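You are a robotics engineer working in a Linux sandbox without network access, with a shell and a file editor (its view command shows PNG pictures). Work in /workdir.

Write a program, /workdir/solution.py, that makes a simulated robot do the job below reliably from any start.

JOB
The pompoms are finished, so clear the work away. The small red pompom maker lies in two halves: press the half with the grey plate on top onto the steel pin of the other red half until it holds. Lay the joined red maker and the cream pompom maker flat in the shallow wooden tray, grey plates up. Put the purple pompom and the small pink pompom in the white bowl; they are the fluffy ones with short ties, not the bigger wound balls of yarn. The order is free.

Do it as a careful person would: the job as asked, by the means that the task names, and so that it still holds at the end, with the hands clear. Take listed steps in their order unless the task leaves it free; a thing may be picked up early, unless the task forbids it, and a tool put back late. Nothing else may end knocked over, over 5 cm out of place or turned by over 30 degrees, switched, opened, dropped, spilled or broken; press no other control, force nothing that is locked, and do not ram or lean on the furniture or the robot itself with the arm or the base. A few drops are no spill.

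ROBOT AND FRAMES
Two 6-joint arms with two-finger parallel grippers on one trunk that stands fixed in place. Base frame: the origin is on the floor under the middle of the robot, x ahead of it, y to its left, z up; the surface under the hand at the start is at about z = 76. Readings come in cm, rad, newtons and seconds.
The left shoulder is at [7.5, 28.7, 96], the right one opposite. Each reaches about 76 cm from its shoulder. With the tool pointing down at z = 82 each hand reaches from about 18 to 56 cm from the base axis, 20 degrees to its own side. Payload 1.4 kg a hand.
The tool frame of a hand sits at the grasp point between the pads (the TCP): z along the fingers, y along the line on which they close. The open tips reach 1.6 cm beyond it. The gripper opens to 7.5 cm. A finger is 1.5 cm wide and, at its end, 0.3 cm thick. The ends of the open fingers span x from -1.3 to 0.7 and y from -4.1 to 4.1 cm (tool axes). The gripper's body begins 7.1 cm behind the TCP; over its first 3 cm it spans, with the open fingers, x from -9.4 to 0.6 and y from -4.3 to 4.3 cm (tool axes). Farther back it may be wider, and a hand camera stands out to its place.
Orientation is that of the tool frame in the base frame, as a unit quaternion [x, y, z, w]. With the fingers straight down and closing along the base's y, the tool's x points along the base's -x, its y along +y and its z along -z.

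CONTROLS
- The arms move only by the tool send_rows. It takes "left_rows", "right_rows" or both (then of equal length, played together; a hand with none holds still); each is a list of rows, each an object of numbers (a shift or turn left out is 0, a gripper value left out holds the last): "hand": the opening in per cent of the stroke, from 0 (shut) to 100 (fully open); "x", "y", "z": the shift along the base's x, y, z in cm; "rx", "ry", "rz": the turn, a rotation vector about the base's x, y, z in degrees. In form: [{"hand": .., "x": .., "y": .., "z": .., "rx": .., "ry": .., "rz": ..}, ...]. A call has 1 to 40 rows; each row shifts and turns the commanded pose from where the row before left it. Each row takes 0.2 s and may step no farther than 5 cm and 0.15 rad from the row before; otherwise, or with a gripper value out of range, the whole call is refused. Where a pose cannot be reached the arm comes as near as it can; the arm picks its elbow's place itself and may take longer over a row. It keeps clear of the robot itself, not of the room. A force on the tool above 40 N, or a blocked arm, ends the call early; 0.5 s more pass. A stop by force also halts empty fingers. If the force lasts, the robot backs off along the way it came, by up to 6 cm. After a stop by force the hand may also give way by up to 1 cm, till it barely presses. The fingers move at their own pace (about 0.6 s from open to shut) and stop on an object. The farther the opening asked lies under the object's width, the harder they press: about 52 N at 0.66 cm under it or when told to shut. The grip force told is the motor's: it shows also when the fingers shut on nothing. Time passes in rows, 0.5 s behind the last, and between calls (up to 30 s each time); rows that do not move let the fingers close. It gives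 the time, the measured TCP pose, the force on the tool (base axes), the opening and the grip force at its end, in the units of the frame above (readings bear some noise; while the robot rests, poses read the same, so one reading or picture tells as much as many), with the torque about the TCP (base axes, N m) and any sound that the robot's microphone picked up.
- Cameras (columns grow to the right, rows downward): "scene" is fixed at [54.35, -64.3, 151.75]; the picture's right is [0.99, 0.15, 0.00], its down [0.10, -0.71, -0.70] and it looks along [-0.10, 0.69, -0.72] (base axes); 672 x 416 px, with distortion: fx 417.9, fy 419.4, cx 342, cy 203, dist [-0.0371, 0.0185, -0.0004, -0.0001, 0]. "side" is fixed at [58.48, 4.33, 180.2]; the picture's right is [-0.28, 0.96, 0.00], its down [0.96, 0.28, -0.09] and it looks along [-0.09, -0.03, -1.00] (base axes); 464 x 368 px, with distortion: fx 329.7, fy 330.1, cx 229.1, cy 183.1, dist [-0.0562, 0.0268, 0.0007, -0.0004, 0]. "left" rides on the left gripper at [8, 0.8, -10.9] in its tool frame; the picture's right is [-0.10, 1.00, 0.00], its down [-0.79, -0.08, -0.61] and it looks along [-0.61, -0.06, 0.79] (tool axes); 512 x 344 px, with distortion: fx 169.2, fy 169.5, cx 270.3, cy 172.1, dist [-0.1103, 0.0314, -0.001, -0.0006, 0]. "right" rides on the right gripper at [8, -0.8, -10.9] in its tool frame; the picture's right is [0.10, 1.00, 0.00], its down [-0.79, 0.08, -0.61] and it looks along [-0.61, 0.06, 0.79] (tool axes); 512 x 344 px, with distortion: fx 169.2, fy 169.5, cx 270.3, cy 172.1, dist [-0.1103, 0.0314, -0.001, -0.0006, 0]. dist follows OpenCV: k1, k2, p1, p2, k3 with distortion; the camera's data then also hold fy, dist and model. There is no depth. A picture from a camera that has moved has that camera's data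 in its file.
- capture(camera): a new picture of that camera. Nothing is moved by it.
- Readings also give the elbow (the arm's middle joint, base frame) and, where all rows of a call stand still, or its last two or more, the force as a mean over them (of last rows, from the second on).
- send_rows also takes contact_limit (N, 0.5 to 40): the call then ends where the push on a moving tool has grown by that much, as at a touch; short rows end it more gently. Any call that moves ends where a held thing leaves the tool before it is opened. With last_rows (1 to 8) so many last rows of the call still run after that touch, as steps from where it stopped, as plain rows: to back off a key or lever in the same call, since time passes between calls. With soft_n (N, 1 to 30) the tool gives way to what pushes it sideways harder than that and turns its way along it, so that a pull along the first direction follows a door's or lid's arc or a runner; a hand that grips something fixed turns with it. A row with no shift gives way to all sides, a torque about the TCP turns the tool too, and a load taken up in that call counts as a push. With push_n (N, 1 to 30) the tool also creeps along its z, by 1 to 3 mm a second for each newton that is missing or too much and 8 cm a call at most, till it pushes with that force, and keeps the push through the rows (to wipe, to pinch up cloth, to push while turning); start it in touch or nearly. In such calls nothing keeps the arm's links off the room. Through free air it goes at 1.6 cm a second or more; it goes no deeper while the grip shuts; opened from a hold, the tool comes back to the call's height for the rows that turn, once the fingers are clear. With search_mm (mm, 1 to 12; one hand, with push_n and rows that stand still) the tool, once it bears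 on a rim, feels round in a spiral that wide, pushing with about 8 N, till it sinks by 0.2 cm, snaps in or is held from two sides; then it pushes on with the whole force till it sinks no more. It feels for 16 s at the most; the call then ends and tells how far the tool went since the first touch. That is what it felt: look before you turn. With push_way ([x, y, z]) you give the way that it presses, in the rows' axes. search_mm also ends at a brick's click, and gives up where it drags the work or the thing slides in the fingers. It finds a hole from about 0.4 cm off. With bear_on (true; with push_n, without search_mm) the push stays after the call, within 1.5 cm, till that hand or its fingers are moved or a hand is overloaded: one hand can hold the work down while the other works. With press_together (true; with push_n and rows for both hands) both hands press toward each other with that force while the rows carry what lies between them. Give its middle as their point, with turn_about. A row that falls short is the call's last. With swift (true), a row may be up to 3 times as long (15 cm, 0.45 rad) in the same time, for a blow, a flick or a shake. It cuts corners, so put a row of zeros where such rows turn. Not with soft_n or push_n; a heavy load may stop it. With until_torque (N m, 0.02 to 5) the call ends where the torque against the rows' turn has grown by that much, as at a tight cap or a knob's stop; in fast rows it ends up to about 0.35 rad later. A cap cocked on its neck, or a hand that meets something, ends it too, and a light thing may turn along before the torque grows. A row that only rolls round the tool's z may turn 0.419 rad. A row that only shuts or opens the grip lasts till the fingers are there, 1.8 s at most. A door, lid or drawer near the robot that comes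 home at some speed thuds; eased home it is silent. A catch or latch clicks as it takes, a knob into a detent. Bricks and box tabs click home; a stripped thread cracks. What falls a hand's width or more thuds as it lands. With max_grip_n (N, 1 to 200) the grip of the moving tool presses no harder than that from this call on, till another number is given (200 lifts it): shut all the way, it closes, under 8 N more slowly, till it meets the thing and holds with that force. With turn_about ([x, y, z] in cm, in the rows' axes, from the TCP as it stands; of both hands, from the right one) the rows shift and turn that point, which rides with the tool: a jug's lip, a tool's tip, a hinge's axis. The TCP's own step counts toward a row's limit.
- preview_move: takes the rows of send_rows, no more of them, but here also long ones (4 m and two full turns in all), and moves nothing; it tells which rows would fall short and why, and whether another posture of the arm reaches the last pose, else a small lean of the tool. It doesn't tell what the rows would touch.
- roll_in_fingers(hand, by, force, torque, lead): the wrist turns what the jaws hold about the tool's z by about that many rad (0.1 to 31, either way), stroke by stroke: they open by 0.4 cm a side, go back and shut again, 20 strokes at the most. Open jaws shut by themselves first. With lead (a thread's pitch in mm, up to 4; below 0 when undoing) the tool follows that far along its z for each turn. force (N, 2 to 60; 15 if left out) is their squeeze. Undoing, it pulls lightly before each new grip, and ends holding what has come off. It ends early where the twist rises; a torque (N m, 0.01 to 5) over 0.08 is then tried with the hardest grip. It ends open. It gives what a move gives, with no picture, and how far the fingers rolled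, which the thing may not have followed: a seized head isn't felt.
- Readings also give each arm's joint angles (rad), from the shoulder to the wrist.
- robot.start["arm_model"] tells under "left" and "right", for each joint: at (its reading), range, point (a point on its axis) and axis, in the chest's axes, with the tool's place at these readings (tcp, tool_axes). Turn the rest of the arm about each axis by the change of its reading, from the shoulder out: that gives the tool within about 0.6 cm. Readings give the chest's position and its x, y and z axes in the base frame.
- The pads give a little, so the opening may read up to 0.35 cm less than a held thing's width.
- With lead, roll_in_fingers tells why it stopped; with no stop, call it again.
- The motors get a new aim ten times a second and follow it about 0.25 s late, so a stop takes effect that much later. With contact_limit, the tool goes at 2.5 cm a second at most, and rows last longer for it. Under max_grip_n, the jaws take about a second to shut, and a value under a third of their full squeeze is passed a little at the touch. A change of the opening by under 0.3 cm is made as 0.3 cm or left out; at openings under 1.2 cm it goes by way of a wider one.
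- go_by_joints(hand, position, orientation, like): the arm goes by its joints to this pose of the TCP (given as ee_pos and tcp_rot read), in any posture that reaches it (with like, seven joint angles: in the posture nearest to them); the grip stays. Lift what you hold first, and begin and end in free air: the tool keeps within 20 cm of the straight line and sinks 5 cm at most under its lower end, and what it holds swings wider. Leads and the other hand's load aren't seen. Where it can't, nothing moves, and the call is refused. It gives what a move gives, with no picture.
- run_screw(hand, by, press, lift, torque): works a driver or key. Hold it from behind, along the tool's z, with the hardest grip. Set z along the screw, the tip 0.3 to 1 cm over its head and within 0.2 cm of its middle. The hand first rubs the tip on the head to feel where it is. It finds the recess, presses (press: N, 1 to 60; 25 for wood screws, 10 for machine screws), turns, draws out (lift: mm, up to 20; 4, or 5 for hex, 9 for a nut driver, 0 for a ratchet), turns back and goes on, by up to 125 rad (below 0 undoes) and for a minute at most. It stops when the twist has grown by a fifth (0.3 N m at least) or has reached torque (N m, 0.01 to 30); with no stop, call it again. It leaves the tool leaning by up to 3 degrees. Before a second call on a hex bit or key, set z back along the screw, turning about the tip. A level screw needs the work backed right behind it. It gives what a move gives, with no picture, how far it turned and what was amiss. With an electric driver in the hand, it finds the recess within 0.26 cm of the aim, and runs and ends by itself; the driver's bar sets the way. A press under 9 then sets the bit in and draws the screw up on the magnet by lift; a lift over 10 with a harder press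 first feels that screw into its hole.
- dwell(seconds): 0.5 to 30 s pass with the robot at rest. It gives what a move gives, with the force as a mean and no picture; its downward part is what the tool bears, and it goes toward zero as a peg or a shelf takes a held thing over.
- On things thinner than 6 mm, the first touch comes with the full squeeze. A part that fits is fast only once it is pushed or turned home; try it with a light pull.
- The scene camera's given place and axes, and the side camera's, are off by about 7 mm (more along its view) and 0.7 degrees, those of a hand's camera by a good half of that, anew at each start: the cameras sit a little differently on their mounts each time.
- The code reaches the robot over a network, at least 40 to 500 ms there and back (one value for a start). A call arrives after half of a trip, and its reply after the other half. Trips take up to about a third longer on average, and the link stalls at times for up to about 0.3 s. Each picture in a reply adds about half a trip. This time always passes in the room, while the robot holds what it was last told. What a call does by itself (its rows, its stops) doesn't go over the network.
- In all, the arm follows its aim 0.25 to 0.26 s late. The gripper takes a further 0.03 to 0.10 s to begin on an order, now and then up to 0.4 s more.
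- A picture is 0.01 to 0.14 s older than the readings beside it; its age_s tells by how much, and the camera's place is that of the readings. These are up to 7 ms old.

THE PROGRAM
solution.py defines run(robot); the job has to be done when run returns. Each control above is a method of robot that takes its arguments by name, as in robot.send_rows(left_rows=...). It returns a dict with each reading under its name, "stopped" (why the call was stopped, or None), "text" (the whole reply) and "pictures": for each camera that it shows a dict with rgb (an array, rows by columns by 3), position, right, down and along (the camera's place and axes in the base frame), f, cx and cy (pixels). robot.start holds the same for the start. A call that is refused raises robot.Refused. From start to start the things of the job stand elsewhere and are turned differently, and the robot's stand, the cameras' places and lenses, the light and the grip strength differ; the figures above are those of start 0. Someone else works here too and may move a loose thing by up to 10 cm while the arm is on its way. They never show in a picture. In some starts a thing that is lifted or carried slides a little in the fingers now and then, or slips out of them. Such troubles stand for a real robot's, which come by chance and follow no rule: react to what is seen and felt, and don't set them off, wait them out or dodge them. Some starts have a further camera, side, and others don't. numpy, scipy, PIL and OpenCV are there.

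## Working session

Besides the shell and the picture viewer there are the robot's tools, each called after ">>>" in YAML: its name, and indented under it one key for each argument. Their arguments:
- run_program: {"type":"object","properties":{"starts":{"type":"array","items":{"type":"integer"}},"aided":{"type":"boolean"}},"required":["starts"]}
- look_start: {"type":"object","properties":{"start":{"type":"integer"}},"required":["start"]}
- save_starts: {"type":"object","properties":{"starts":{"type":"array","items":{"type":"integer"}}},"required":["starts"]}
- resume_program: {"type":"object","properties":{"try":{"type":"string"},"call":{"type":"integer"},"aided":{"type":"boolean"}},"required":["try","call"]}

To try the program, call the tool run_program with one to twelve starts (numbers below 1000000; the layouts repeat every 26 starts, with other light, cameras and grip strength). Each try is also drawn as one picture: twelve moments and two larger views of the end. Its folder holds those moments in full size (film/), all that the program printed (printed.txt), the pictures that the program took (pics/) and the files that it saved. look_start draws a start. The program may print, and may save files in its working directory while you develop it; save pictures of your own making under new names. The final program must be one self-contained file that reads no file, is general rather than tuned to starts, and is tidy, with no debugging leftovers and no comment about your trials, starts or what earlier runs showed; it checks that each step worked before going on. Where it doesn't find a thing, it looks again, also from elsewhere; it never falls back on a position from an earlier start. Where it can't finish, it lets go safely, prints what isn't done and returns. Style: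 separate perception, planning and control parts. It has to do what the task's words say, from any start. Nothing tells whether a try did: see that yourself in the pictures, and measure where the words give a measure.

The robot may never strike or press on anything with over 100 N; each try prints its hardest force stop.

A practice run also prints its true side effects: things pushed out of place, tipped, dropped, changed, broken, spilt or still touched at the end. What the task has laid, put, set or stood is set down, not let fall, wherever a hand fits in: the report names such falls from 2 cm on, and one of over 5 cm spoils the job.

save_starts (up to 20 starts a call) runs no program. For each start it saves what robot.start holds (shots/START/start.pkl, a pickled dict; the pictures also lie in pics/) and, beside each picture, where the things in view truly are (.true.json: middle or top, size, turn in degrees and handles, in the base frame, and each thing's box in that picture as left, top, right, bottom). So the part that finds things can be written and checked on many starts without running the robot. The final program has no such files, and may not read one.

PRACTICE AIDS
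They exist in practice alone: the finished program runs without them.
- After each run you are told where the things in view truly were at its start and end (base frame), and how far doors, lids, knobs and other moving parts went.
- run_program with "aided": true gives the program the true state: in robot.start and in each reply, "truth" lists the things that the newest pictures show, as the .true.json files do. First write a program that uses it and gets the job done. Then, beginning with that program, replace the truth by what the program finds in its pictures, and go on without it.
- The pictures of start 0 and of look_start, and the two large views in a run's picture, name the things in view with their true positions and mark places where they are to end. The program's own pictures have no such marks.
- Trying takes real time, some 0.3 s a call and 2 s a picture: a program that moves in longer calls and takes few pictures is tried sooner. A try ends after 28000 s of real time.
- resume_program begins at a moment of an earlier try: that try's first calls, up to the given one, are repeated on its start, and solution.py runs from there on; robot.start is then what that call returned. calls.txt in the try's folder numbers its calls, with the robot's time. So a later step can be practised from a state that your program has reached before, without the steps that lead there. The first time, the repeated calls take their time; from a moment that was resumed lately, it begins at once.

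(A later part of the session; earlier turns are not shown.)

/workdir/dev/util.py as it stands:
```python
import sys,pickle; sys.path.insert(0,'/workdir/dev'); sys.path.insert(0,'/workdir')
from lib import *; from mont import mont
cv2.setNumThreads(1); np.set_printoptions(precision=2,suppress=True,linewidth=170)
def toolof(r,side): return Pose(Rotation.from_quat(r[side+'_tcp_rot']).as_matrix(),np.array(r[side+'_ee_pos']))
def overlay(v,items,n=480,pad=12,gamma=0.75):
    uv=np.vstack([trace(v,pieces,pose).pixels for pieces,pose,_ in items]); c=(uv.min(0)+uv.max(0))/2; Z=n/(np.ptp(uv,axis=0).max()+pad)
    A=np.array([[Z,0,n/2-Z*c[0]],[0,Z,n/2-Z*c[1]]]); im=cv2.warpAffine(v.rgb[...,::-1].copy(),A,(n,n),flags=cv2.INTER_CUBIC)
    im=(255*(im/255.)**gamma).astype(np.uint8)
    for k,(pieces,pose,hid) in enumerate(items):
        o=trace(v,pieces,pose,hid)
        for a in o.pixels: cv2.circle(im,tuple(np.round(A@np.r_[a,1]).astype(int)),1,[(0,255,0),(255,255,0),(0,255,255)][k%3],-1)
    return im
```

```bash
cd /workdir; cat src/d_planning.py
```

```text
# ======================================================================================================== planning
# A world maps each kind of thing to its pose. A hold is the pose of the tool in the frame of the thing it grips.

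HOVER = 8.0
DETOUR_COST = 3.0
AZIMUTHS = np.radians(np.arange(0, 360, 15))
LOOKOUTS = [np.array([x, y, TABLE_Z]) for y in (-26.0, 0.0, 26.0) for x in (36.0, 56.0)]
LEANS = np.radians([0, -15, 10, 20, 28, 35, 41, 46, 50, 53, 56])


def tool_rotation(azimuth, lean):
    """Fingers that close level and lean from straight down toward the azimuth, with the camera behind them."""
    return rotation(azimuth * UP) @ rotation([0, -lean, 0]) @ np.diag([-1.0, 1.0, -1.0])


def stack(poses):
    return np.array([pose.rot for pose in poses]), np.array([pose.pos for pose in poses])


class Reach:
    """Which tool poses an arm can take: it turns on its base, bends in one plane, and swings and rolls its wrist.

    In that plane the tool is truly pitched a few degrees from its readings; pitches holds what was seen of that.
    """
    JOINTS = [0, 1, 3, 4, 5, 6]

    def __init__(self, start, side):
        model = start["arm_model"][side]
        chest = Pose(np.array(start["chest axes"], float).T, np.array(start["chest position"], float))
        tool = chest @ Pose(np.array(model["tool_axes"], float).T, np.array(model["tcp"], float))
        base, shoulder, elbow, pitch, swing, _ = chest(model["point"])[self.JOINTS]
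        axes = np.array(model["axis"], float)[self.JOINTS] @ chest.rot.T
        wrist = swing + axes[4] * (axes[4] @ (pitch - swing))
        self.base = base * [1, 1, 0]
        self.shoulder = np.array([length((shoulder - base)[:2]), shoulder[2]])
        self.links = length(np.diff([shoulder, elbow, pitch, wrist], axis=0))
        self.wrist = tool.inverse()(wrist)
        level = np.cross(UP, wrist - base)
        senses = np.sign((axes * [UP, level, level, level, np.cross(level, wrist - pitch), tool.normal]).sum(axis=1))
        leeway = (np.array(model["range"]).T - model["at"])[:, self.JOINTS]
        self.limits = self._angles(*stack([tool]))[0] + np.sort(senses * leeway, axis=0)
        self.pitches = []

    def pitch_axis(self, point):
        return np.cross(UP, point - self.base) / self.distance(point)[..., None]

    def skew(self, point):
        """The turn that is to be expected, at this point or at these, from the tool's reading to its true pose."""
        return Rotation.from_rotvec(np.mean(self.pitches or [0.0]) * self.pitch_axis(point)).as_matrix()

    def _angles(self, rots, places):
        upper, fore, last = self.links
        wrist = places + rots @ self.wrist - self.base
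        bearing = heading(wrist)
        outward = np.c_[np.cos(bearing), np.sin(bearing), np.zeros(len(bearing))]
        fingers = rots[:, :, 2]
        dip = np.arctan2(-fingers[:, 2], (fingers * outward).sum(axis=1))
        swing = np.arcsin(np.clip((fingers * np.cross(outward, UP)).sum(axis=1), -1, 1))
        across = np.einsum("ni,nij->nj", -np.sin(dip)[:, None] * outward - np.cos(dip)[:, None] * UP, rots)
        span = np.c_[length(wrist[:, :2]) - last * np.cos(dip), wrist[:, 2] + last * np.sin(dip)] - self.shoulder
        bend = np.arccos(np.clip((length(span) ** 2 - upper ** 2 - fore ** 2) / (2 * upper * fore), -1, 1))
        upper_dip = -heading(span) - np.arctan2(fore * np.sin(bend), upper + fore * np.cos(bend))
        angles = np.c_[bearing, upper_dip, bend, dip - upper_dip - bend, swing, -heading(across)]
        return angles, upper + fore - length(span)

    def slack(self, rots, places):
        """About how far each pose is from the end of the arm's reach; below zero beyond it."""
        angles, stretch = self._angles(self.skew(places).transpose(0, 2, 1) @ rots, places)
        return np.minimum(stretch, 15 * np.minimum(angles - self.limits[0], self.limits[1] - angles).min(axis=1))

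    def confine(self, aim):
        """Draw a commanded pose back from the stop of the wrist and from the arm's full stretch."""
        for _ in range(3):
            (angles,), (stretch,) = self._angles(*stack([aim]))
            overbent = max(angles[3] - self.limits[1, 3] + 0.03, 0.0)
            aim = aim.turned(rotation(-overbent * self.pitch_axis(aim.pos)))
            aim = aim.shifted(min(stretch - 0.6, 0.0) * along(angles[0]))
        return aim

    def distance(self, point):
        return length((point - self.base)[..., :2])

    def sag(self, point):
        """About how far the hand stays under its aim out there."""
        return 0.05 * max(self.distance(point) - 35.0, 0.0)

    def pose(self, radius, bearing, z, lean):
        return Pose(tool_rotation(bearing, lean), self.base + radius * along(bearing) + z * UP)


def gap(kind, pose, points):
    """How far the points are from a thing, which counts as solid down to the table; below zero inside it."""
    local = (points - pose.pos) @ pose.rot
    flat, above = local[..., :2], local[..., 2] - kind.height
    if kind.form == "pompom":
        return np.hypot(length(flat), np.maximum(local[..., 2] - kind.grip_height, 0)) - 0.8 * kind.radius
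    if kind is TRAY:
        aside = np.maximum((np.abs(flat) - TRAY_OUTER).max(axis=-1), (TRAY_INNER - np.abs(flat)).min(axis=-1))
    elif kind is BOWL:
        inside = np.interp(local[..., 2], BOWL_INSIDE[:, 1], BOWL_INSIDE[:, 0])
        aside = np.maximum(length(flat) - kind.radius, 0.85 * (inside - length(flat)))
    else:
        bar = length(np.maximum(np.abs(flat) - [kind.half_length - 0.8, 0], 0)) - 0.8
        aside = np.minimum(length(flat) - kind.radius, bar)
    return np.where((aside > 0) & (above > 0), np.hypot(aside, above), np.maximum(aside, above))


def clearance(rots, places, points, obstacles):
    """For each pose, the least gap between its points and the obstacles."""
    spread = points @ rots.transpose(0, 2, 1) + places[:, None]
    gaps = [gap(kind, pose, spread).min(axis=1) for kind, pose in obstacles.items()]
    return np.min(gaps + [np.full(len(places), np.inf)], axis=0)


def height_over_table(rots, places, points):
    return (rots[:, 2] @ points.T).min(axis=1) + places[:, 2] - TABLE_Z


def hand_points(opening):
    """Points on the hand, and in the space that its fingertips sweep as they shut."""
    depths, least, thickness = np.array(FINGER_SECTIONS[::-1]).T
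    fingers = [[x, side * (opening / 2 + np.interp(z, depths, thickness)), z]
               for z in np.linspace(depths[0], depths[-1], 8) for side in (1, -1)
               for x in np.linspace(np.interp(z, depths, least), FINGER_EDGE, 3)]
    swept = [[x, y, z] for z, far_edge, _ in FINGER_SECTIONS[:2] for x in (far_edge, FINGER_EDGE)
             for y in np.linspace(-0.4, 0.4, 9) * opening]
    palm = [[x, y, -5.5] for x in (-9.4, -4.3, FINGER_EDGE) for y in (-2.0, 2.0)]
    return np.vstack([fingers, swept, palm, camera_points()])


def camera_points():
    box = np.array(list(itertools.product((-1.2, 1.2), (-2.0, 0.0, 2.0), (-1.2, 1.2)))) + CAMERA_BOX
    return np.vstack([box, CAMERA_BOX * [0.5, 1, 1]])


def body_points(kind):
    if kind.form == "pompom":
        return lathe([(0.5 * kind.radius, 0.0), (kind.radius, kind.grip_height)], count=8)
    ends = [(side * kind.half_length * share, y) for side in (1, -1) for share in (0.75, 1.0) for y in (-0.7, 0.7)]
    return np.vstack([circle(kind.radius, 0.0, count=12), prism(ends, 0.0)])


def loose_opening(kind):
    """An opening that is just clear of the thing."""
    return min(FULL_OPENING, 2 * kind.radius + (0.3 if kind.form == "pompom" else 1.2))


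def shortage(value, wanted):
    return np.maximum(wanted - value, 0) ** 2


def posture_costs(reach, tools, opening, obstacles, lean_weight=3.0):
    """What speaks against each of these tool poses: little reach to spare, a strong lean, things close by."""
    rots, places = stack(tools)
    slack = np.minimum(reach.slack(rots, places), reach.slack(rots, places + HOVER * UP) + 0.8)
    room = height_over_table(rots, places, camera_points()) - 0.3
    usable = (slack > 0.6) & (room > 0.3)
    room[usable] = np.minimum(room[usable], clearance(rots[usable], places[usable], hand_points(opening), obstacles))
    lean = np.arccos(np.clip(-rots[:, 2, 2], -1, 1))
    costs = (lean_weight * lean ** 2 + shortage(slack, 3.5) / 2 + 6 * shortage(slack, 2.0)
             + 2 * shortage(room, 1.8) + 6 * shortage(room, 0.8))
    return np.where(usable & (room > 0.1), costs, np.inf)


def pressing_costs(reach, tools, opening, obstacles):
    """A straight push and a steady hand need upright fingers and an arm that is not stretched far."""
    stretch = shortage(42.0, reach.distance(stack(tools)[1]))
    return posture_costs(reach, tools, opening, obstacles, lean_weight=80.0) + 0.4 * stretch


def make_hold(kind, azimuth, lean, shortfall=0.0):
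    rot = tool_rotation(azimuth, lean)
    tip_z, tip_x, _ = FINGER_SECTIONS[0]
    depth = kind.grip_depth - shortfall
    place = kind.middle + 0.4 * shortfall * UP - rot @ [-0.44 * depth, 0, tip_z - depth]
    lowest = min((place + rot @ [x, 0, tip_z])[2] for x in (tip_x, FINGER_EDGE))
    return Pose(rot, place + max(0.15 - lowest, 0) * UP)


def possible_holds(kind):
    """Pairs of a hold and its cost. A maker is taken by its ring, clear of its hinges; a far pompom by the tips."""
    if kind.form == "pompom":
        return [(make_hold(kind, azimuth, lean, shortfall), 2.5 * shortfall ** 2)
                for azimuth in AZIMUTHS for lean in LEANS for shortfall in (0.0, 0.5, 1.0)]
    return [(make_hold(kind, end + askew, lean), 6 * askew ** 2)
            for end in (0, np.pi) for askew in np.radians(np.arange(-40, 41, 10)) for lean in LEANS
            if abs(askew) < 0.45 + 0.5 * lean]


@dataclass
class Berths:
    """Poses in which a thing may be put down, each with a cost. The host is what it is put in or on, if anything."""
    host: Kind
    poses: list
    costs: np.ndarray


def free_berths(world, kind, host, poses, costs, wanted, least):
    room = clearance(*stack(poses), body_points(kind), without(world, kind))
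    costs = costs + 2 * shortage(room, wanted)
    keep = np.flatnonzero(room > least)
    return Berths(host, [poses[index] for index in keep], costs[keep])


def tray_berths(world, kind):
    """Places toward either end of the tray, which leaves the other end for the other maker."""
    spots = [(side * x, y) for side in (1, -1) for x in (4.0, 5.0, 6.0, 7.0) for y in (-3.0, -1.5, 0.0, 1.5, 3.0)]
    poses = [world[TRAY] @ Pose.flat(x, y, TRAY_FLOOR, yaw) for x, y in spots for yaw in AZIMUTHS]
    costs = np.repeat([0.3 * (abs(x) - 6) ** 2 + 0.05 * y ** 2 for x, y in spots], len(AZIMUTHS))
    return free_berths(world, kind, TRAY, poses, costs, wanted=2.2, least=0.7)


def rest_height(world, kind, point):
    """How high a pompom's foot comes to rest over this point of the bowl, on the bowl or on the other pompom."""
    bowl, size = world[BOWL], kind.grip_height
    radii = np.linspace(0, BOWL_INSIDE[-1, 0], 30)
    aside = np.abs(radii - length((point - bowl.pos)[:2]))
    floor = np.interp(radii, *BOWL_INSIDE.T)
    heights = [bowl.pos[2] + (floor + np.sqrt(np.maximum(size ** 2 - aside ** 2, 0)))[aside < size].max()]
    for other, pose in without(world, kind).items():
        between, touching = length((point - pose.pos)[:2]), size + other.grip_height
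        if other.form == "pompom" and between < touching:
            heights.append(pose(other.middle)[2] + np.sqrt(touching ** 2 - between ** 2))
    return max(heights) - size


def bowl_berths(world, kind):
    """Places low in the bowl, somewhat off its middle so that both pompoms lie side by side."""
    poses, costs = [], []
    for radius, angle in itertools.product((2.2, 3.2), AZIMUTHS[::2]):
        point = world[BOWL].pos + radius * along(angle)
        height = rest_height(world, kind, point)
        for spare in (0.0, 0.6, 1.2):
            poses.append(Pose.flat(*point[:2], height + spare))
            costs.append(1.5 * (height - world[BOWL].pos[2]) + 2.5 * spare)
    return Berths(BOWL, poses, np.array(costs))


def pin_berths(world):
    """The plate half seated on the pin half, in line with it."""
    return Berths(PIN_HALF, [world[PIN_HALF] @ Pose.flat(0, 0, JOINED_LIFT, yaw) for yaw in (0, np.pi)], np.zeros(2))


def table_berths(world, kind, taker, bareness):
    """Free places on the table from which the taker's arm can easily take the thing."""
    spots = [np.array([x, y, TABLE_Z]) for x in range(30, 49, 3) for y in range(-21, 22, 3)]
    poses, costs = [], []
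    for spot in spots:
        if TRAY in world and (np.abs(world[TRAY].inverse()(spot)[:2]) < TRAY_OUTER).all():
            continue
        for askew in np.radians([0] if kind.form == "pompom" else [-40, -20, 0, 20, 40, 140, 160, 180, 200, 220]):
            poses.append(Pose.flat(*spot, heading(spot - taker.base) + askew))
            costs.append(0.03 * (taker.distance(spot) - 39) ** 2 + 0.04 * length(spot - world[kind].pos)
                         + np.sin(askew) ** 2 + 15 * (1 - bareness(spot)))
    return free_berths(world, kind, None, poses, np.array(costs), wanted=4.5, least=2.0)


@dataclass
class Placement:
    cost: float
    berth: Pose = None
    tool: Pose = None


def plan_placement(reach, world, kind, hold, berths, near=None):
    """The best berth and tool pose for a thing held so. A maker keeps its lean; a pompom may be turned any way."""
    if not berths.poses:
        return Placement(np.inf)
    if kind.form == "pompom":
        middle = hold.inverse()(kind.middle)
        rots = [tool_rotation(azimuth, lean) for azimuth in AZIMUTHS for lean in LEANS]
        tools = [Pose(rot, berth(kind.middle) - rot @ middle) for berth in berths.poses for rot in rots]
    else:
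        tools = [berth @ hold for berth in berths.poses]
    each = len(tools) // len(berths.poses)
    if berths.host is PIN_HALF:
        costs = pressing_costs(reach, tools, loose_opening(kind), without(world, kind, PIN_HALF))
    else:
        costs = posture_costs(reach, tools, loose_opening(kind), without(world, kind))
    costs += np.repeat(berths.costs, each) + change_costs(tools, near)
    best = costs.argmin()
    if costs[best] == np.inf:
        return Placement(np.inf)
    return Placement(costs[best], berths.poses[best // each], tools[best])


def differences(tools, other):
    """By what angle each tool pose is turned from the other one, and how far it is shifted."""
    rots, places = stack(tools)
    return np.arccos(np.clip(((rots * other.rot).sum(axis=(1, 2)) - 1) / 2, -1, 1)), length((places - other.pos)[:, :2])


def change_costs(tools, near, shunned=()):
    """A slight preference for staying near the tool's present pose, and a strong one against grasps that failed."""
    costs = np.zeros(len(tools))
    if near is not None:
        turn, shift = differences(tools, near)
        costs += 1.5 * turn + 0.1 * shift
    for grasp in shunned:
        turn, shift = differences(tools, grasp)
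        costs += 4.0 * np.exp(-(turn / 0.25) ** 2) * (shift < 3.0)
    return costs


def sight_costs(tools, point, obstacles):
    """What speaks against these tool poses if something is in the way of the camera's last look at the point."""
    rots, places = stack(tools)
    eyes = (places + rots @ CAMERA_BOX + 4.0 * UP)[:, None]
    lines = eyes + np.linspace(0.1, 0.8, 10)[:, None] * (point - eyes)
    return 3.0 * sum(gap(kind, pose, lines).min(axis=1) < 0 for kind, pose in obstacles.items())


@dataclass
class Transfer:
    """Which arm takes a thing by which hold, and the berth that it can then put it in."""
    cost: float
    side: str = None
    hold: Pose = None
    berth: Pose = None


def plan_transfer(reaches, world, kind, berths, near, shunned):
    """The best hold with which one arm can both take the thing and put it in one of the berths."""
    holds, hold_costs = zip(*possible_holds(kind))
    tools = [world[kind] @ hold for hold in holds]
    obstacles = without(world, kind)
    hold_costs += change_costs(tools, near, shunned) + sight_costs(tools, world[kind](kind.middle), obstacles)
    best = Transfer(np.inf)
    for side, reach in reaches.items():
        costs = posture_costs(reach, tools, FULL_OPENING, obstacles) + hold_costs
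        for index in np.argsort(costs)[:1 if kind.form == "pompom" else None]:
            if costs[index] >= best.cost:
                break
            placement = plan_placement(reach, world, kind, holds[index], berths)
            if costs[index] + placement.cost < best.cost:
                best = Transfer(costs[index] + placement.cost, side, holds[index], placement.berth)
    return best


@dataclass
class Errand:
    """A thing to move: to its goal, or, given a taker, to a place on the table that suits the taker's arm."""
    kind: Kind
    taker: Reach = None
    bareness: object = None

    def berths(self, world):
        if self.taker:
            return table_berths(world, self.kind, self.taker, self.bareness)
        if self.kind is PLATE_HALF:
            return pin_berths(world)
        return (tray_berths if HOMES[self.kind] is TRAY else bowl_berths)(world, self.kind)

    def plan(self, reaches, world, shunned=(), near=None):
        others = without(world, PIN_HALF) if self.kind is PLATE_HALF and is_stacked(world) else world
        return plan_transfer(reaches, others, self.kind, self.berths(world), near, shunned)


class Press:
    """The errand to press on the red maker's plate with the fingertips."""
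    kind = RED_MAKER

    def plan(self, reaches, world, shunned=(), near=None):
        rots = [tool_rotation(azimuth, lean) for azimuth in AZIMUTHS for lean in LEANS]
        holds = [Pose(rot, self.kind.height * UP - FINGER_SECTIONS[0][0] * rot[:, 2]) for rot in rots]
        tools = [world[self.kind] @ hold for hold in holds]
        best = Transfer(np.inf)
        for side, reach in reaches.items():
            costs = pressing_costs(reach, tools, FULL_OPENING, without(world, self.kind))
            costs += change_costs(tools, near, shunned)
            if costs.min() < best.cost:
                best = Transfer(costs.min(), side, holds[costs.argmin()])
        return best


def choose_errand(reaches, world, kind, bareness, shunned):
    """Take the thing straight to its goal, or first bring it or the pin half nearer; None if neither can be done."""
    direct = Errand(kind)
    best, least = direct, direct.plan(reaches, world, shunned).cost
    for moved, taker in itertools.product([kind, PIN_HALF] if kind is PLATE_HALF else [kind], reaches.values()):
        if least < DETOUR_COST:
            break
        detour = Errand(moved, taker, bareness)
        first = detour.plan(reaches, world, shunned)
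        if DETOUR_COST + first.cost < least:
            cost = DETOUR_COST + first.cost + min(direct.plan(reaches, {**world, moved: first.berth}).cost, 100.0)
            if cost < least:
                best, least = detour, cost
    return best if np.isfinite(least) else None


def choose_onward(reaches, side, world, kind, hold, bareness):
    """For a thing already held: straight to its home, or to the table in reach of the arm nearest to that."""
    direct = Errand(kind)
    if plan_placement(reaches[side], world, kind, hold, direct.berths(world)).cost < 2 * DETOUR_COST:
        return direct
    return Errand(kind, min(reaches.values(), key=lambda reach: reach.distance(world[HOMES[kind]].pos)), bareness)


def plan_look(reaches, world, point):
    """The arm and the pose, well above all things, from which a hand's camera shows this point best."""
    options = []
    for side, reach in reaches.items():
        bearing, distance = heading(point - reach.base), reach.distance(point)
        radii = np.repeat(np.minimum(max(distance, 28.0), [90.0, 66.0, 60.0, 54.0, 48.0, 40.0]), len(LEANS))
        tools = [reach.pose(radius, bearing, TABLE_Z + 15, lean) for radius, lean in zip(radii, itertools.cycle(LEANS))]
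        costs = posture_costs(reach, tools, FULL_OPENING, world) + 0.15 * (distance - radii) + 0.01 * distance
        options.append((costs.min(), side, tools[costs.argmin()]))
    return min(options, key=lambda option: option[0])[1:]


def swing_path(reach, start, goal):
    """Poses from start to goal that swing about the arm's base and never turn the wrist through its stop."""
    polar, leans = [], []
    for pose in (start, goal):
        bearing = heading(pose.pos - reach.base)
        azimuth = bearing + wrap(heading(pose.rot[:, 1]) - np.pi / 2 - bearing)
        polar.append(np.array([reach.distance(pose.pos), bearing, pose.pos[2], azimuth]))
        leans.append(rotation(-azimuth * UP) @ pose.rot)
    change, tip = polar[1] - polar[0], rotation_vector(leans[1] @ leans[0].T)
    count = 2 + int(max(length(goal.pos - start.pos) / 2.0, abs(change[3]) / 0.09, length(tip) / 0.09))
    path = []
    for share in np.linspace(0, 1, count):
        radius, bearing, z, azimuth = polar[0] + share * change
        path.append(Pose(rotation(azimuth * UP) @ rotation(share * tip) @ leans[0],
                         reach.base + radius * along(bearing) + z * UP))
    return path


def plan_route(reach, start, goal, points, obstacles, margin):
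    """The swing from start to goal, raised no more than it takes to keep the points clear of table and things."""
    path = swing_path(reach, start, goal)
    rots, places = stack(path)
    lifts = np.maximum(margin - height_over_table(rots, places, points), 0)
    for _ in range(30):
        lifts += 0.5 * (clearance(rots, places + lifts[:, None] * UP, points, obstacles) < margin)
    steps_apart = np.abs(np.subtract.outer(np.arange(len(path)), np.arange(len(path))))
    lifts = (lifts - np.maximum(steps_apart - 2, 0)).max(axis=1)
    route = [pose.shifted((lift + reach.sag(pose.pos)) * UP) for pose, lift in zip(path + [goal], [*lifts, 0.0])]
    return route[:1] + route
```

```bash
cd /workdir; cat src/e_control.py; cat dev/trace.py; cat dev/show.py
```

```text
# ========================================================================================================= control

EMPTY_OPENING = 0.3


class Setback(Exception):
    """A step has not worked out, so the job has to look again and try anew."""


class OutOfReach(Setback):
    """The arm has not got as far as it was told to."""


def steps_between(start, goal, stride):
    shift, turn = goal.pos - start.pos, rotation_vector(goal.rot @ start.rot.T)
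    count = 1 + int(max(length(shift) / stride, length(turn) / 0.13))
    return [start.turned(rotation(turn * step / count)).shifted(shift * step / count) for step in range(1, count + 1)]


def row_between(start, goal):
    step = np.r_[goal.pos - start.pos, np.degrees(rotation_vector(goal.rot @ start.rot.T))]
    return dict(zip(("x", "y", "z", "rx", "ry", "rz"), step.tolist()))


class Arm:
    """One arm. Its joints are soft, so it is steered by its readings; its camera shows how far these are tilted.

    The aim is the commanded pose as the robot has it. Pose and command are turned by the skew that the camera shows.
    """

    def __init__(self, robot, side):
        self.robot, self.side = robot, side
        self.reach = Reach(robot.start, side)
        self.reading = robot.start
        self.skew = np.eye(3)
        self.aim = self.pose
        picture = robot.start["pictures"].get(side) or self.picture()
        self.mount = find_mount(picture, self.pose, self.opening)
        self.wood = View(picture, self.pose @ self.mount, self.pose, self.opening).wood
        self.rest = self.reach.pose(24.0, 0.75 * np.sign(self.reach.base[1]), TABLE_Z + 22, 0.3)
        self.load, self.hold = None, None
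        self.heard_snap = False

    @property
    def pose(self):
        rot = Rotation.from_quat(self.reading[f"{self.side}_tcp_rot"]).as_matrix()
        return Pose(self.skew @ rot, np.array(self.reading[f"{self.side}_ee_pos"], float))

    @property
    def command(self):
        return self.aim.turned(self.skew)

    @property
    def lag(self):
        return self.pose.pos - self.aim.pos

    @property
    def push(self):
        """How far the aim lies under the hand, less what the joints' friction adds to that far out."""
        return self.lag[2] - 0.6 * self.reach.sag(self.pose.pos)

    @property
    def opening(self):
        return self.reading[f"{self.side}_grip_width"]

    @property
    def force(self):
        return np.array(self.reading[f"{self.side}_contact_force"], float)

    @property
    def load_pose(self):
        return self.pose @ self.hold.inverse()

    @property
    def forward(self):
        """The level direction in which the camera looks."""
        return np.cross(self.pose.rot[:, 1], UP)

    def grips(self, kind):
        """Whether the shut fingers stand as far apart as this thing keeps them."""
        return abs(self.opening - 2 * kind.radius) < 0.6 if kind.form == "maker" else self.opening > EMPTY_OPENING

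    def picture(self):
        return self.robot.capture(camera=self.side)["pictures"][self.side]

    def look(self):
        return View(self.picture(), self.pose @ self.mount, self.pose, self.opening, self.wood)

    def level(self, turn):
        """Take the tool to be turned so much from where it was thought to be."""
        self.skew = turn @ self.skew
        self.reach.pitches.append(rotation_vector(self.skew) @ self.reach.pitch_axis(self.pose.pos))

    def send(self, rows, **options):
        try:
            self.reading = self.robot.send_rows(**{f"{self.side}_rows": rows}, **options)
        except self.robot.Refused as refusal:
            raise Setback(f"a move of the {self.side} arm was refused: {refusal}") from refusal
        self.heard_snap |= "snap" in self.reading["text"]
        if self.reading["stopped"]:
            self.aim = self.pose.turned(self.skew.T)
            raise Setback(f"the {self.side} arm was stopped: {self.reading['stopped']}")
        if "out of reach" in self.reading["text"]:
            self.aim_anew()
            raise OutOfReach(f"the {self.side} arm has fallen short")

    def aim_anew(self):
        """After a row has fallen short, the commanded pose is not known. Set it to where the hand is."""
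        self.aim = self.pose.turned(self.skew.T)
        position, orientation, joints = (self.reading[f"{self.side}_{name}"]
                                         for name in ("ee_pos", "tcp_rot", "joint angles"))
        with suppress(self.robot.Refused):
            self.reading = self.robot.go_by_joints(hand=self.side, position=position, orientation=orientation,
                                                   like=joints)

    def follow(self, poses, stride):
        aims = [self.aim]
        for pose in poses:
            aims += steps_between(aims[-1], self.reach.confine(pose.turned(self.skew.T)), stride)
        for first in range(0, len(aims) - 1, 40):
            part = aims[first:first + 41]
            self.send([row_between(*pair) for pair in zip(part, part[1:])])
            self.aim = part[-1]

    def nudge(self, shift, turn=(0.0, 0.0, 0.0)):
        self.follow([self.command.turned(rotation(turn)).shifted(shift)], stride=1.2)

    def relax(self):
        """Bring the command to where the hand is, so that it no longer presses on anything."""
        self.follow([self.pose], stride=1.2)

    def miss(self, target):
        return target.pos - self.pose.pos, rotation_vector(target.rot @ self.pose.rot.T)

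    def approach(self, target, tolerance=0.25, leeway=0.35):
        """Go to a pose close by in short steps, till the readings agree with it; in height, within the leeway."""
        for _ in range(9 + int(length(target.pos - self.pose.pos))):
            shift, turn = self.miss(target)
            shift[2] *= abs(shift[2]) > leeway
            if length(shift) < tolerance and length(turn) < 0.02:
                break
            self.nudge(shift * min(0.85, 2.0 / length(shift)), 0.8 * turn)
            if self.push > 2.3 or self.lag[2] < -4.5 or length(self.lag[:2]) > 3.0:
                self.relax()
                raise Setback(f"the {self.side} arm does not follow")

    def rise(self, height):
        goal = self.pose.pos[2] + height
        for _ in range(3):
            if self.pose.pos[2] < goal - 0.3 and self.lag[2] > -3.0:
                self.nudge((goal - self.pose.pos[2] + max(self.lag[2] + 0.6, 0.0)) * UP)

    def lower(self, target, step=0.3):
        """Sink to the target in short steps that hold the course; tell whether something bore the hand before that."""
        for _ in range(20 + int(2 * length(target.pos - self.pose.pos) / step)):
            shift, turn = self.miss(target)
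            if shift[2] > -0.05:
                return False
            if self.push > 1.6:
                break
            steering = 0.5 * (self.push < 0.9)
            down = np.clip(-shift[2], 0.15, step) + 0.4 * max(-self.lag[2], 0.0)
            self.nudge(np.r_[steering * shift[:2].clip(-0.4, 0.4), -down], steering * turn)
        return True

    def press_down(self, most):
        """Press harder step by step, on the spot, till something has snapped or the force is reached; then ease off."""
        spot = self.pose
        with suppress(Setback):
            while not self.heard_snap and length(self.force) < most and self.lag[2] < 12:
                shift, turn = self.miss(spot)
                self.nudge(np.r_[0.7 * shift[:2], -0.5], 0.7 * turn)
        self.relax()

    def travel(self, goal, world):
        """Swing over to the goal, clear of all things but no higher than that takes, and let the arm settle."""
        self.skew = self.reach.skew(goal.pos)
        points = hand_points(self.opening)
        if self.load:
            points = np.vstack([points, self.hold.inverse()(body_points(self.load))])
        route = plan_route(self.reach, self.pose, goal, points, without(world, self.load), 2.3 if self.load else 4.0)
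        self.follow(route + 5 * route[-1:], stride=2.2)

    def park(self, world):
        if apart(self.pose, self.rest) > 4:
            self.travel(self.rest, world)

    def open(self, width=FULL_OPENING):
        self.load, self.hold = None, None
        if self.opening < width - 0.2:
            self.send([{"hand": 100 * width / FULL_OPENING}], max_grip_n=200)

    def shut(self, force):
        self.send([{"hand": 0}, {"x": 0.0}, {"x": 0.0}], max_grip_n=force)


# ---------------------------------------------------------------- dev tracing
import pickle, time, traceback, sys
np.set_printoptions(precision=2, suppress=True, linewidth=200)
LOG = []; TRUTH = {}; CALLS = [0]; TRACE = open('trace.txt', 'w')
def say(*a): print(*a, file=TRACE, flush=True)
def _truth(r):
    for t in r.get('truth') or []:
        n = t['name']; k = None
        if n == 'pompom maker' and t['size'][0] < 8: k = 'pin'
        elif n == 'pompom maker half' and t['size'][0] < 8: k = 'half'
        elif n == 'pompom maker half' and t['size'][0] < 10.5: k = 'cream'
        elif n == 'wooden tray' and 'centre' in t: k = 'tray'
        elif n == 'bowl': k = 'bowl'
        elif n == 'pompom':
            c = np.array(t['corners']); k = 'purple' if np.linalg.norm(c[0] - c[2]) > 5.4 else 'pink'
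        if k: TRUTH[k] = t
KEY = {PIN_HALF: 'pin', PLATE_HALF: 'half', RED_MAKER: 'pin', CREAM_MAKER: 'cream', TRAY: 'tray', BOWL: 'bowl', PURPLE_POMPOM: 'purple', PINK_POMPOM: 'pink'}
SHORT = {**KEY, RED_MAKER: 'red'}
def _tp(kind):
    t = TRUTH.get(KEY[kind])
    return np.array(t.get('centre', t.get('top'))) if t else None
def _te(kind, pose):
    t = _tp(kind)
    return '' if t is None else f'err {(pose.pos - t)[:2].round(1)}'
class Spy:
    def __init__(s, robot): s.r = robot; s.start = robot.start; s.Refused = robot.Refused
    def capture(s, camera):
        r = s.r.capture(camera=camera); CALLS[0] += 1; TRUTH.clear() if camera != 'side' else None; _truth(r)
        LOG.append(dict(call=CALLS[0], camera=camera, picture=r['pictures'][camera], truth=dict(TRUTH))); return r
    def send_rows(s, **kw):
        r = s.r.send_rows(**kw); CALLS[0] += 1
        extra = [l for l in r['text'].split('\n') if l and not l.startswith(('left_', 'right_', 'chest', 'time_s', 'left joints', 'right joints', 'truth', 'stops so far'))]
        if extra: say(f'   #{CALLS[0]} TEXT', [e[:260] for e in extra])
        return r
    def go_by_joints(s, **kw):
        try: r = s.r.go_by_joints(**kw)
        except Exception as e: say('   GO REFUSED', str(e)[:200]); raise
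        CALLS[0] += 1; say(f'   #{CALLS[0]} GO', kw['position'], r[kw['hand'] + '_ee_pos'], r['stopped']); return r
    def __getattr__(s, n): return getattr(s.r, n)
def _wrap(owner, name, after):
    f = getattr(owner, name) if isinstance(owner, type) else owner[name]
    def g(*a, **k):
        out = f(*a, **k); after(out, *a, **k); return out
    setattr(owner, name, g) if isinstance(owner, type) else owner.__setitem__(name, g)
MOVES = open('moves.txt', 'w')
def _sent(arm, what):
    r = arm.reading; s = arm.side
    print(CALLS[0], s[0], what, 'pos', arm.pose.pos, 'lag', arm.lag, np.degrees(rotation_vector(arm.pose.rot @ arm.command.rot.T)).round(1), 'F', r[s + '_contact_force'], 'w', arm.opening, r[s + '_grip_force'], 't', r['time_s'], file=MOVES, flush=True)
def _caller():
    f = sys._getframe(3); n = []
    while f and len(n) < 2:
        if f.f_code.co_name not in ('g', 'nudge', '<lambda>'): n.append(f.f_code.co_name)
        f = f.f_back
    return '<'.join(n)
_wrap(Arm, 'follow', lambda o, arm, p, stride: _sent(arm, _caller()))
_wrap(Arm, 'open', lambda o, arm, *a: _sent(arm, 'open'))
_wrap(Arm, 'look', lambda v, arm: LOG[-1].update(tool=(v.tool.rot, v.tool.pos), mount=(arm.mount.rot, arm.mount.pos), wood=arm.wood, opening=arm.opening, load=arm.load and SHORT[arm.load], hold=arm.hold and (arm.hold.rot, arm.hold.pos), world={SHORT[k]: (p.rot, p.pos) for k, p in JOB[0].world.items()}))
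G = globals(); JOB = []
def _at(): return f'   #{CALLS[0]} p{len(LOG)-1}'
def _near(o, v, kind, e, *a):
    if sys._getframe(3).f_code.co_name == 'sight_neighbours': return
    say(_at(), 'see', SHORT[kind], 'NONE' if o is None else f'{o.score:.2f} s{o.seen_share:.1f} {o.pose.pos} d {(o.pose.pos - e.pos).round(1)} tilt {np.degrees(rotation_vector(o.turn))[:2].round(1)} {_te(kind, o.pose)}')
_wrap(G, 'find_near', _near)
_correct = Scene.correct
def _corr(sc, kind, pose):
    if sys._getframe(1).f_code.co_name == 'sight_neighbours' and length(pose.pos - sc.world[kind].pos) > 1.5: say(_at(), 'nb ', SHORT[kind], f'{pose.pos} d {(pose.pos - sc.world[kind].pos).round(1)} {_te(kind, pose)}')
    _correct(sc, kind, pose)
Scene.correct = _corr
def _hold(o, v, kind, h):
    if o is None or length(o.pos - h.pos) > 0.01: say(_at(), 'hold', SHORT[kind], 'NONE' if o is None else f'{o.inverse().pos} d {o.inverse().pos - h.inverse().pos} turn {np.degrees(rotation_vector(o.rot.T @ h.rot)).round(1)}')
_wrap(G, 'find_hold', _hold)
def _beneath(m, v, pin, plate):
    rel = m.pose.inverse() @ plate; t = (_tp(PLATE_HALF) - _tp(PIN_HALF)) if 'pin' in TRUTH and 'half' in TRUTH else None
    say(_at(), f'beneath {m.score:.2f} rel {uprighting(m.pose.normal) @ m.pose.rot @ rel.pos} tilt {np.degrees(m.pose.normal[:2]).round(1)} toolz {v.tool.pos[2]:.2f} true {t}')
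_wrap(G, 'find_beneath', _beneath)
def _hangs(o, view, pin, maker):
    say(_at(), 'left behind', o, 'table %.2f' % share_at(view, view.project(pin(lathe([(1.2, 1.5), (1.6, 1.5), (2.0, 1.5)]))), "red", cover(view, RED_MAKER, maker), unseen=-1), 'true', (_tp(PLATE_HALF) - _tp(PIN_HALF)) if 'pin' in TRUTH and 'half' in TRUTH else None)
_wrap(G, 'is_left_behind', _hangs)
_wrap(G, 'find_in_bowl', lambda o, v, kind, b: say(_at(), 'inbowl', SHORT[kind], o and f'{(o.pos - b.pos).round(1)} {_te(kind, o)}'))
_wrap(Scene, 'survey', lambda o, sc, pics: say(f'#{CALLS[0]} p{len(LOG)-1} SURVEY', ' '.join(f'{SHORT[k]}:' + ('MISSING' if k in o else f'{sc.world[k].pos[:2].round(1)}' + ('' if _tp(k) is None else f'e{length((sc.world[k].pos - _tp(k))[:2]):.1f}')) for k in [TRAY, BOWL] + sc.loose), {n: sc.camera_error(n)[:2].round(1).tolist() for n in pics}))
_wrap(Scene, 'discover', lambda o, sc, v, kind: say(_at(), 'discover', SHORT[kind], o and sc.world[kind].pos))
_wrap(G, 'choose_errand', lambda o, r, w, kind, *b: say('ERRAND', SHORT[kind], o and (SHORT[o.kind], 'relay' if o.taker else 'direct')))
_wrap(G, 'choose_onward', lambda o, *a: say('ONWARD', 'relay' if o.taker else 'direct'))
_wrap(Job, 'hover_over', lambda o, job, e: say(f'   #{CALLS[0]} grasp', o[0].side, f'lean {np.degrees(np.arccos(-o[1].rot[2, 2])):.0f} az {np.degrees(heading((job.world[e.kind] @ o[1]).rot[:, 1])) - 90:.0f}'))
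_wrap(Job, 'carry', lambda o, job, arm, e: say(f'   #{CALLS[0]} place {o.berth.pos} cost {o.cost:.1f} lean {np.degrees(np.arccos(-o.tool.rot[2, 2])):.0f}'))
_wrap(Job, 'thread', lambda o, job, arm: say(f'   #{CALLS[0]} threaded True {(job.world[PIN_HALF].inverse() @ arm.load_pose).pos}'))
_wrap(Job, 'check', lambda o, job, *k: say(f'   #{CALLS[0]} CHECK', [SHORT[x] for x in k], o))
_wrap(Arm, 'shut', lambda o, arm, f: say(f'   #{CALLS[0]} shut w {arm.opening} F {arm.reading[arm.side + "_grip_force"]}'))
_wrap(Arm, 'lower', lambda o, arm, t, **k: (o or length(arm.pose.pos - t.pos) > 0.35) and say(f'   #{CALLS[0]} lowered, borne {o} off {arm.pose.pos - t.pos} lag {arm.lag[2]:.1f}'))
_wrap(Arm, 'press_down', lambda o, arm, f: say(f'   #{CALLS[0]} pressed snap={arm.heard_snap} z {arm.pose.pos[2]}'))
_wrap(Job, '__init__', lambda o, job, r: JOB.append(job))
_si = Setback.__init__
def _setback(self, *a): _si(self, *a); say(f'   #{CALLS[0]} SETBACK', *a)
Setback.__init__ = _setback
_run = run
def run(robot):
    t0 = time.process_time()
    try: _run(Spy(robot))
    except Exception: traceback.print_exc(file=sys.stdout)
    finally: pickle.dump(LOG, open('log.pkl', 'wb')); print('calls', CALLS[0], 'pictures', len(LOG), 'time', max(a.reading['time_s'] for a in JOB[0].arms.values()) if JOB else 0, 'cpu %.0f' % (time.process_time() - t0))
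"""show.py run idx... : raw pictures (upright) side by side"""
from util import *
import glob
def load(run): return pickle.load(open(glob.glob(f'/workdir/runs/{run}*/log.pkl')[0],'rb'))
KINDS={'pin':PIN_HALF,'half':PLATE_HALF,'red':RED_MAKER,'cream':CREAM_MAKER,'tray':TRAY,'bowl':BOWL,'purple':PURPLE_POMPOM,'pink':PINK_POMPOM}
def viewof(e): return View(e['picture'],Pose(*e['tool'])@Pose(*e['mount']),Pose(*e['tool']),e['opening'],e.get('wood')) if 'tool' in e else View(e['picture'],camera_pose(e['picture']))
if __name__=='__main__':
    L=load(sys.argv[1]); ims=[]
    for i in map(int,sys.argv[2:]):
        im=L[i]['picture']['rgb'][...,::-1].copy(); im=cv2.resize(im,(768,516),interpolation=cv2.INTER_CUBIC); cv2.putText(im,f'p{i}',(5,20),0,0.7,(0,255,0),2); ims.append(im)
    while len(ims)%2: ims.append(np.zeros_like(ims[0]))
    cv2.imwrite('/workdir/v/s.png',np.vstack([np.hstack(ims[k:k+2]) for k in range(0,len(ims),2)]))
```

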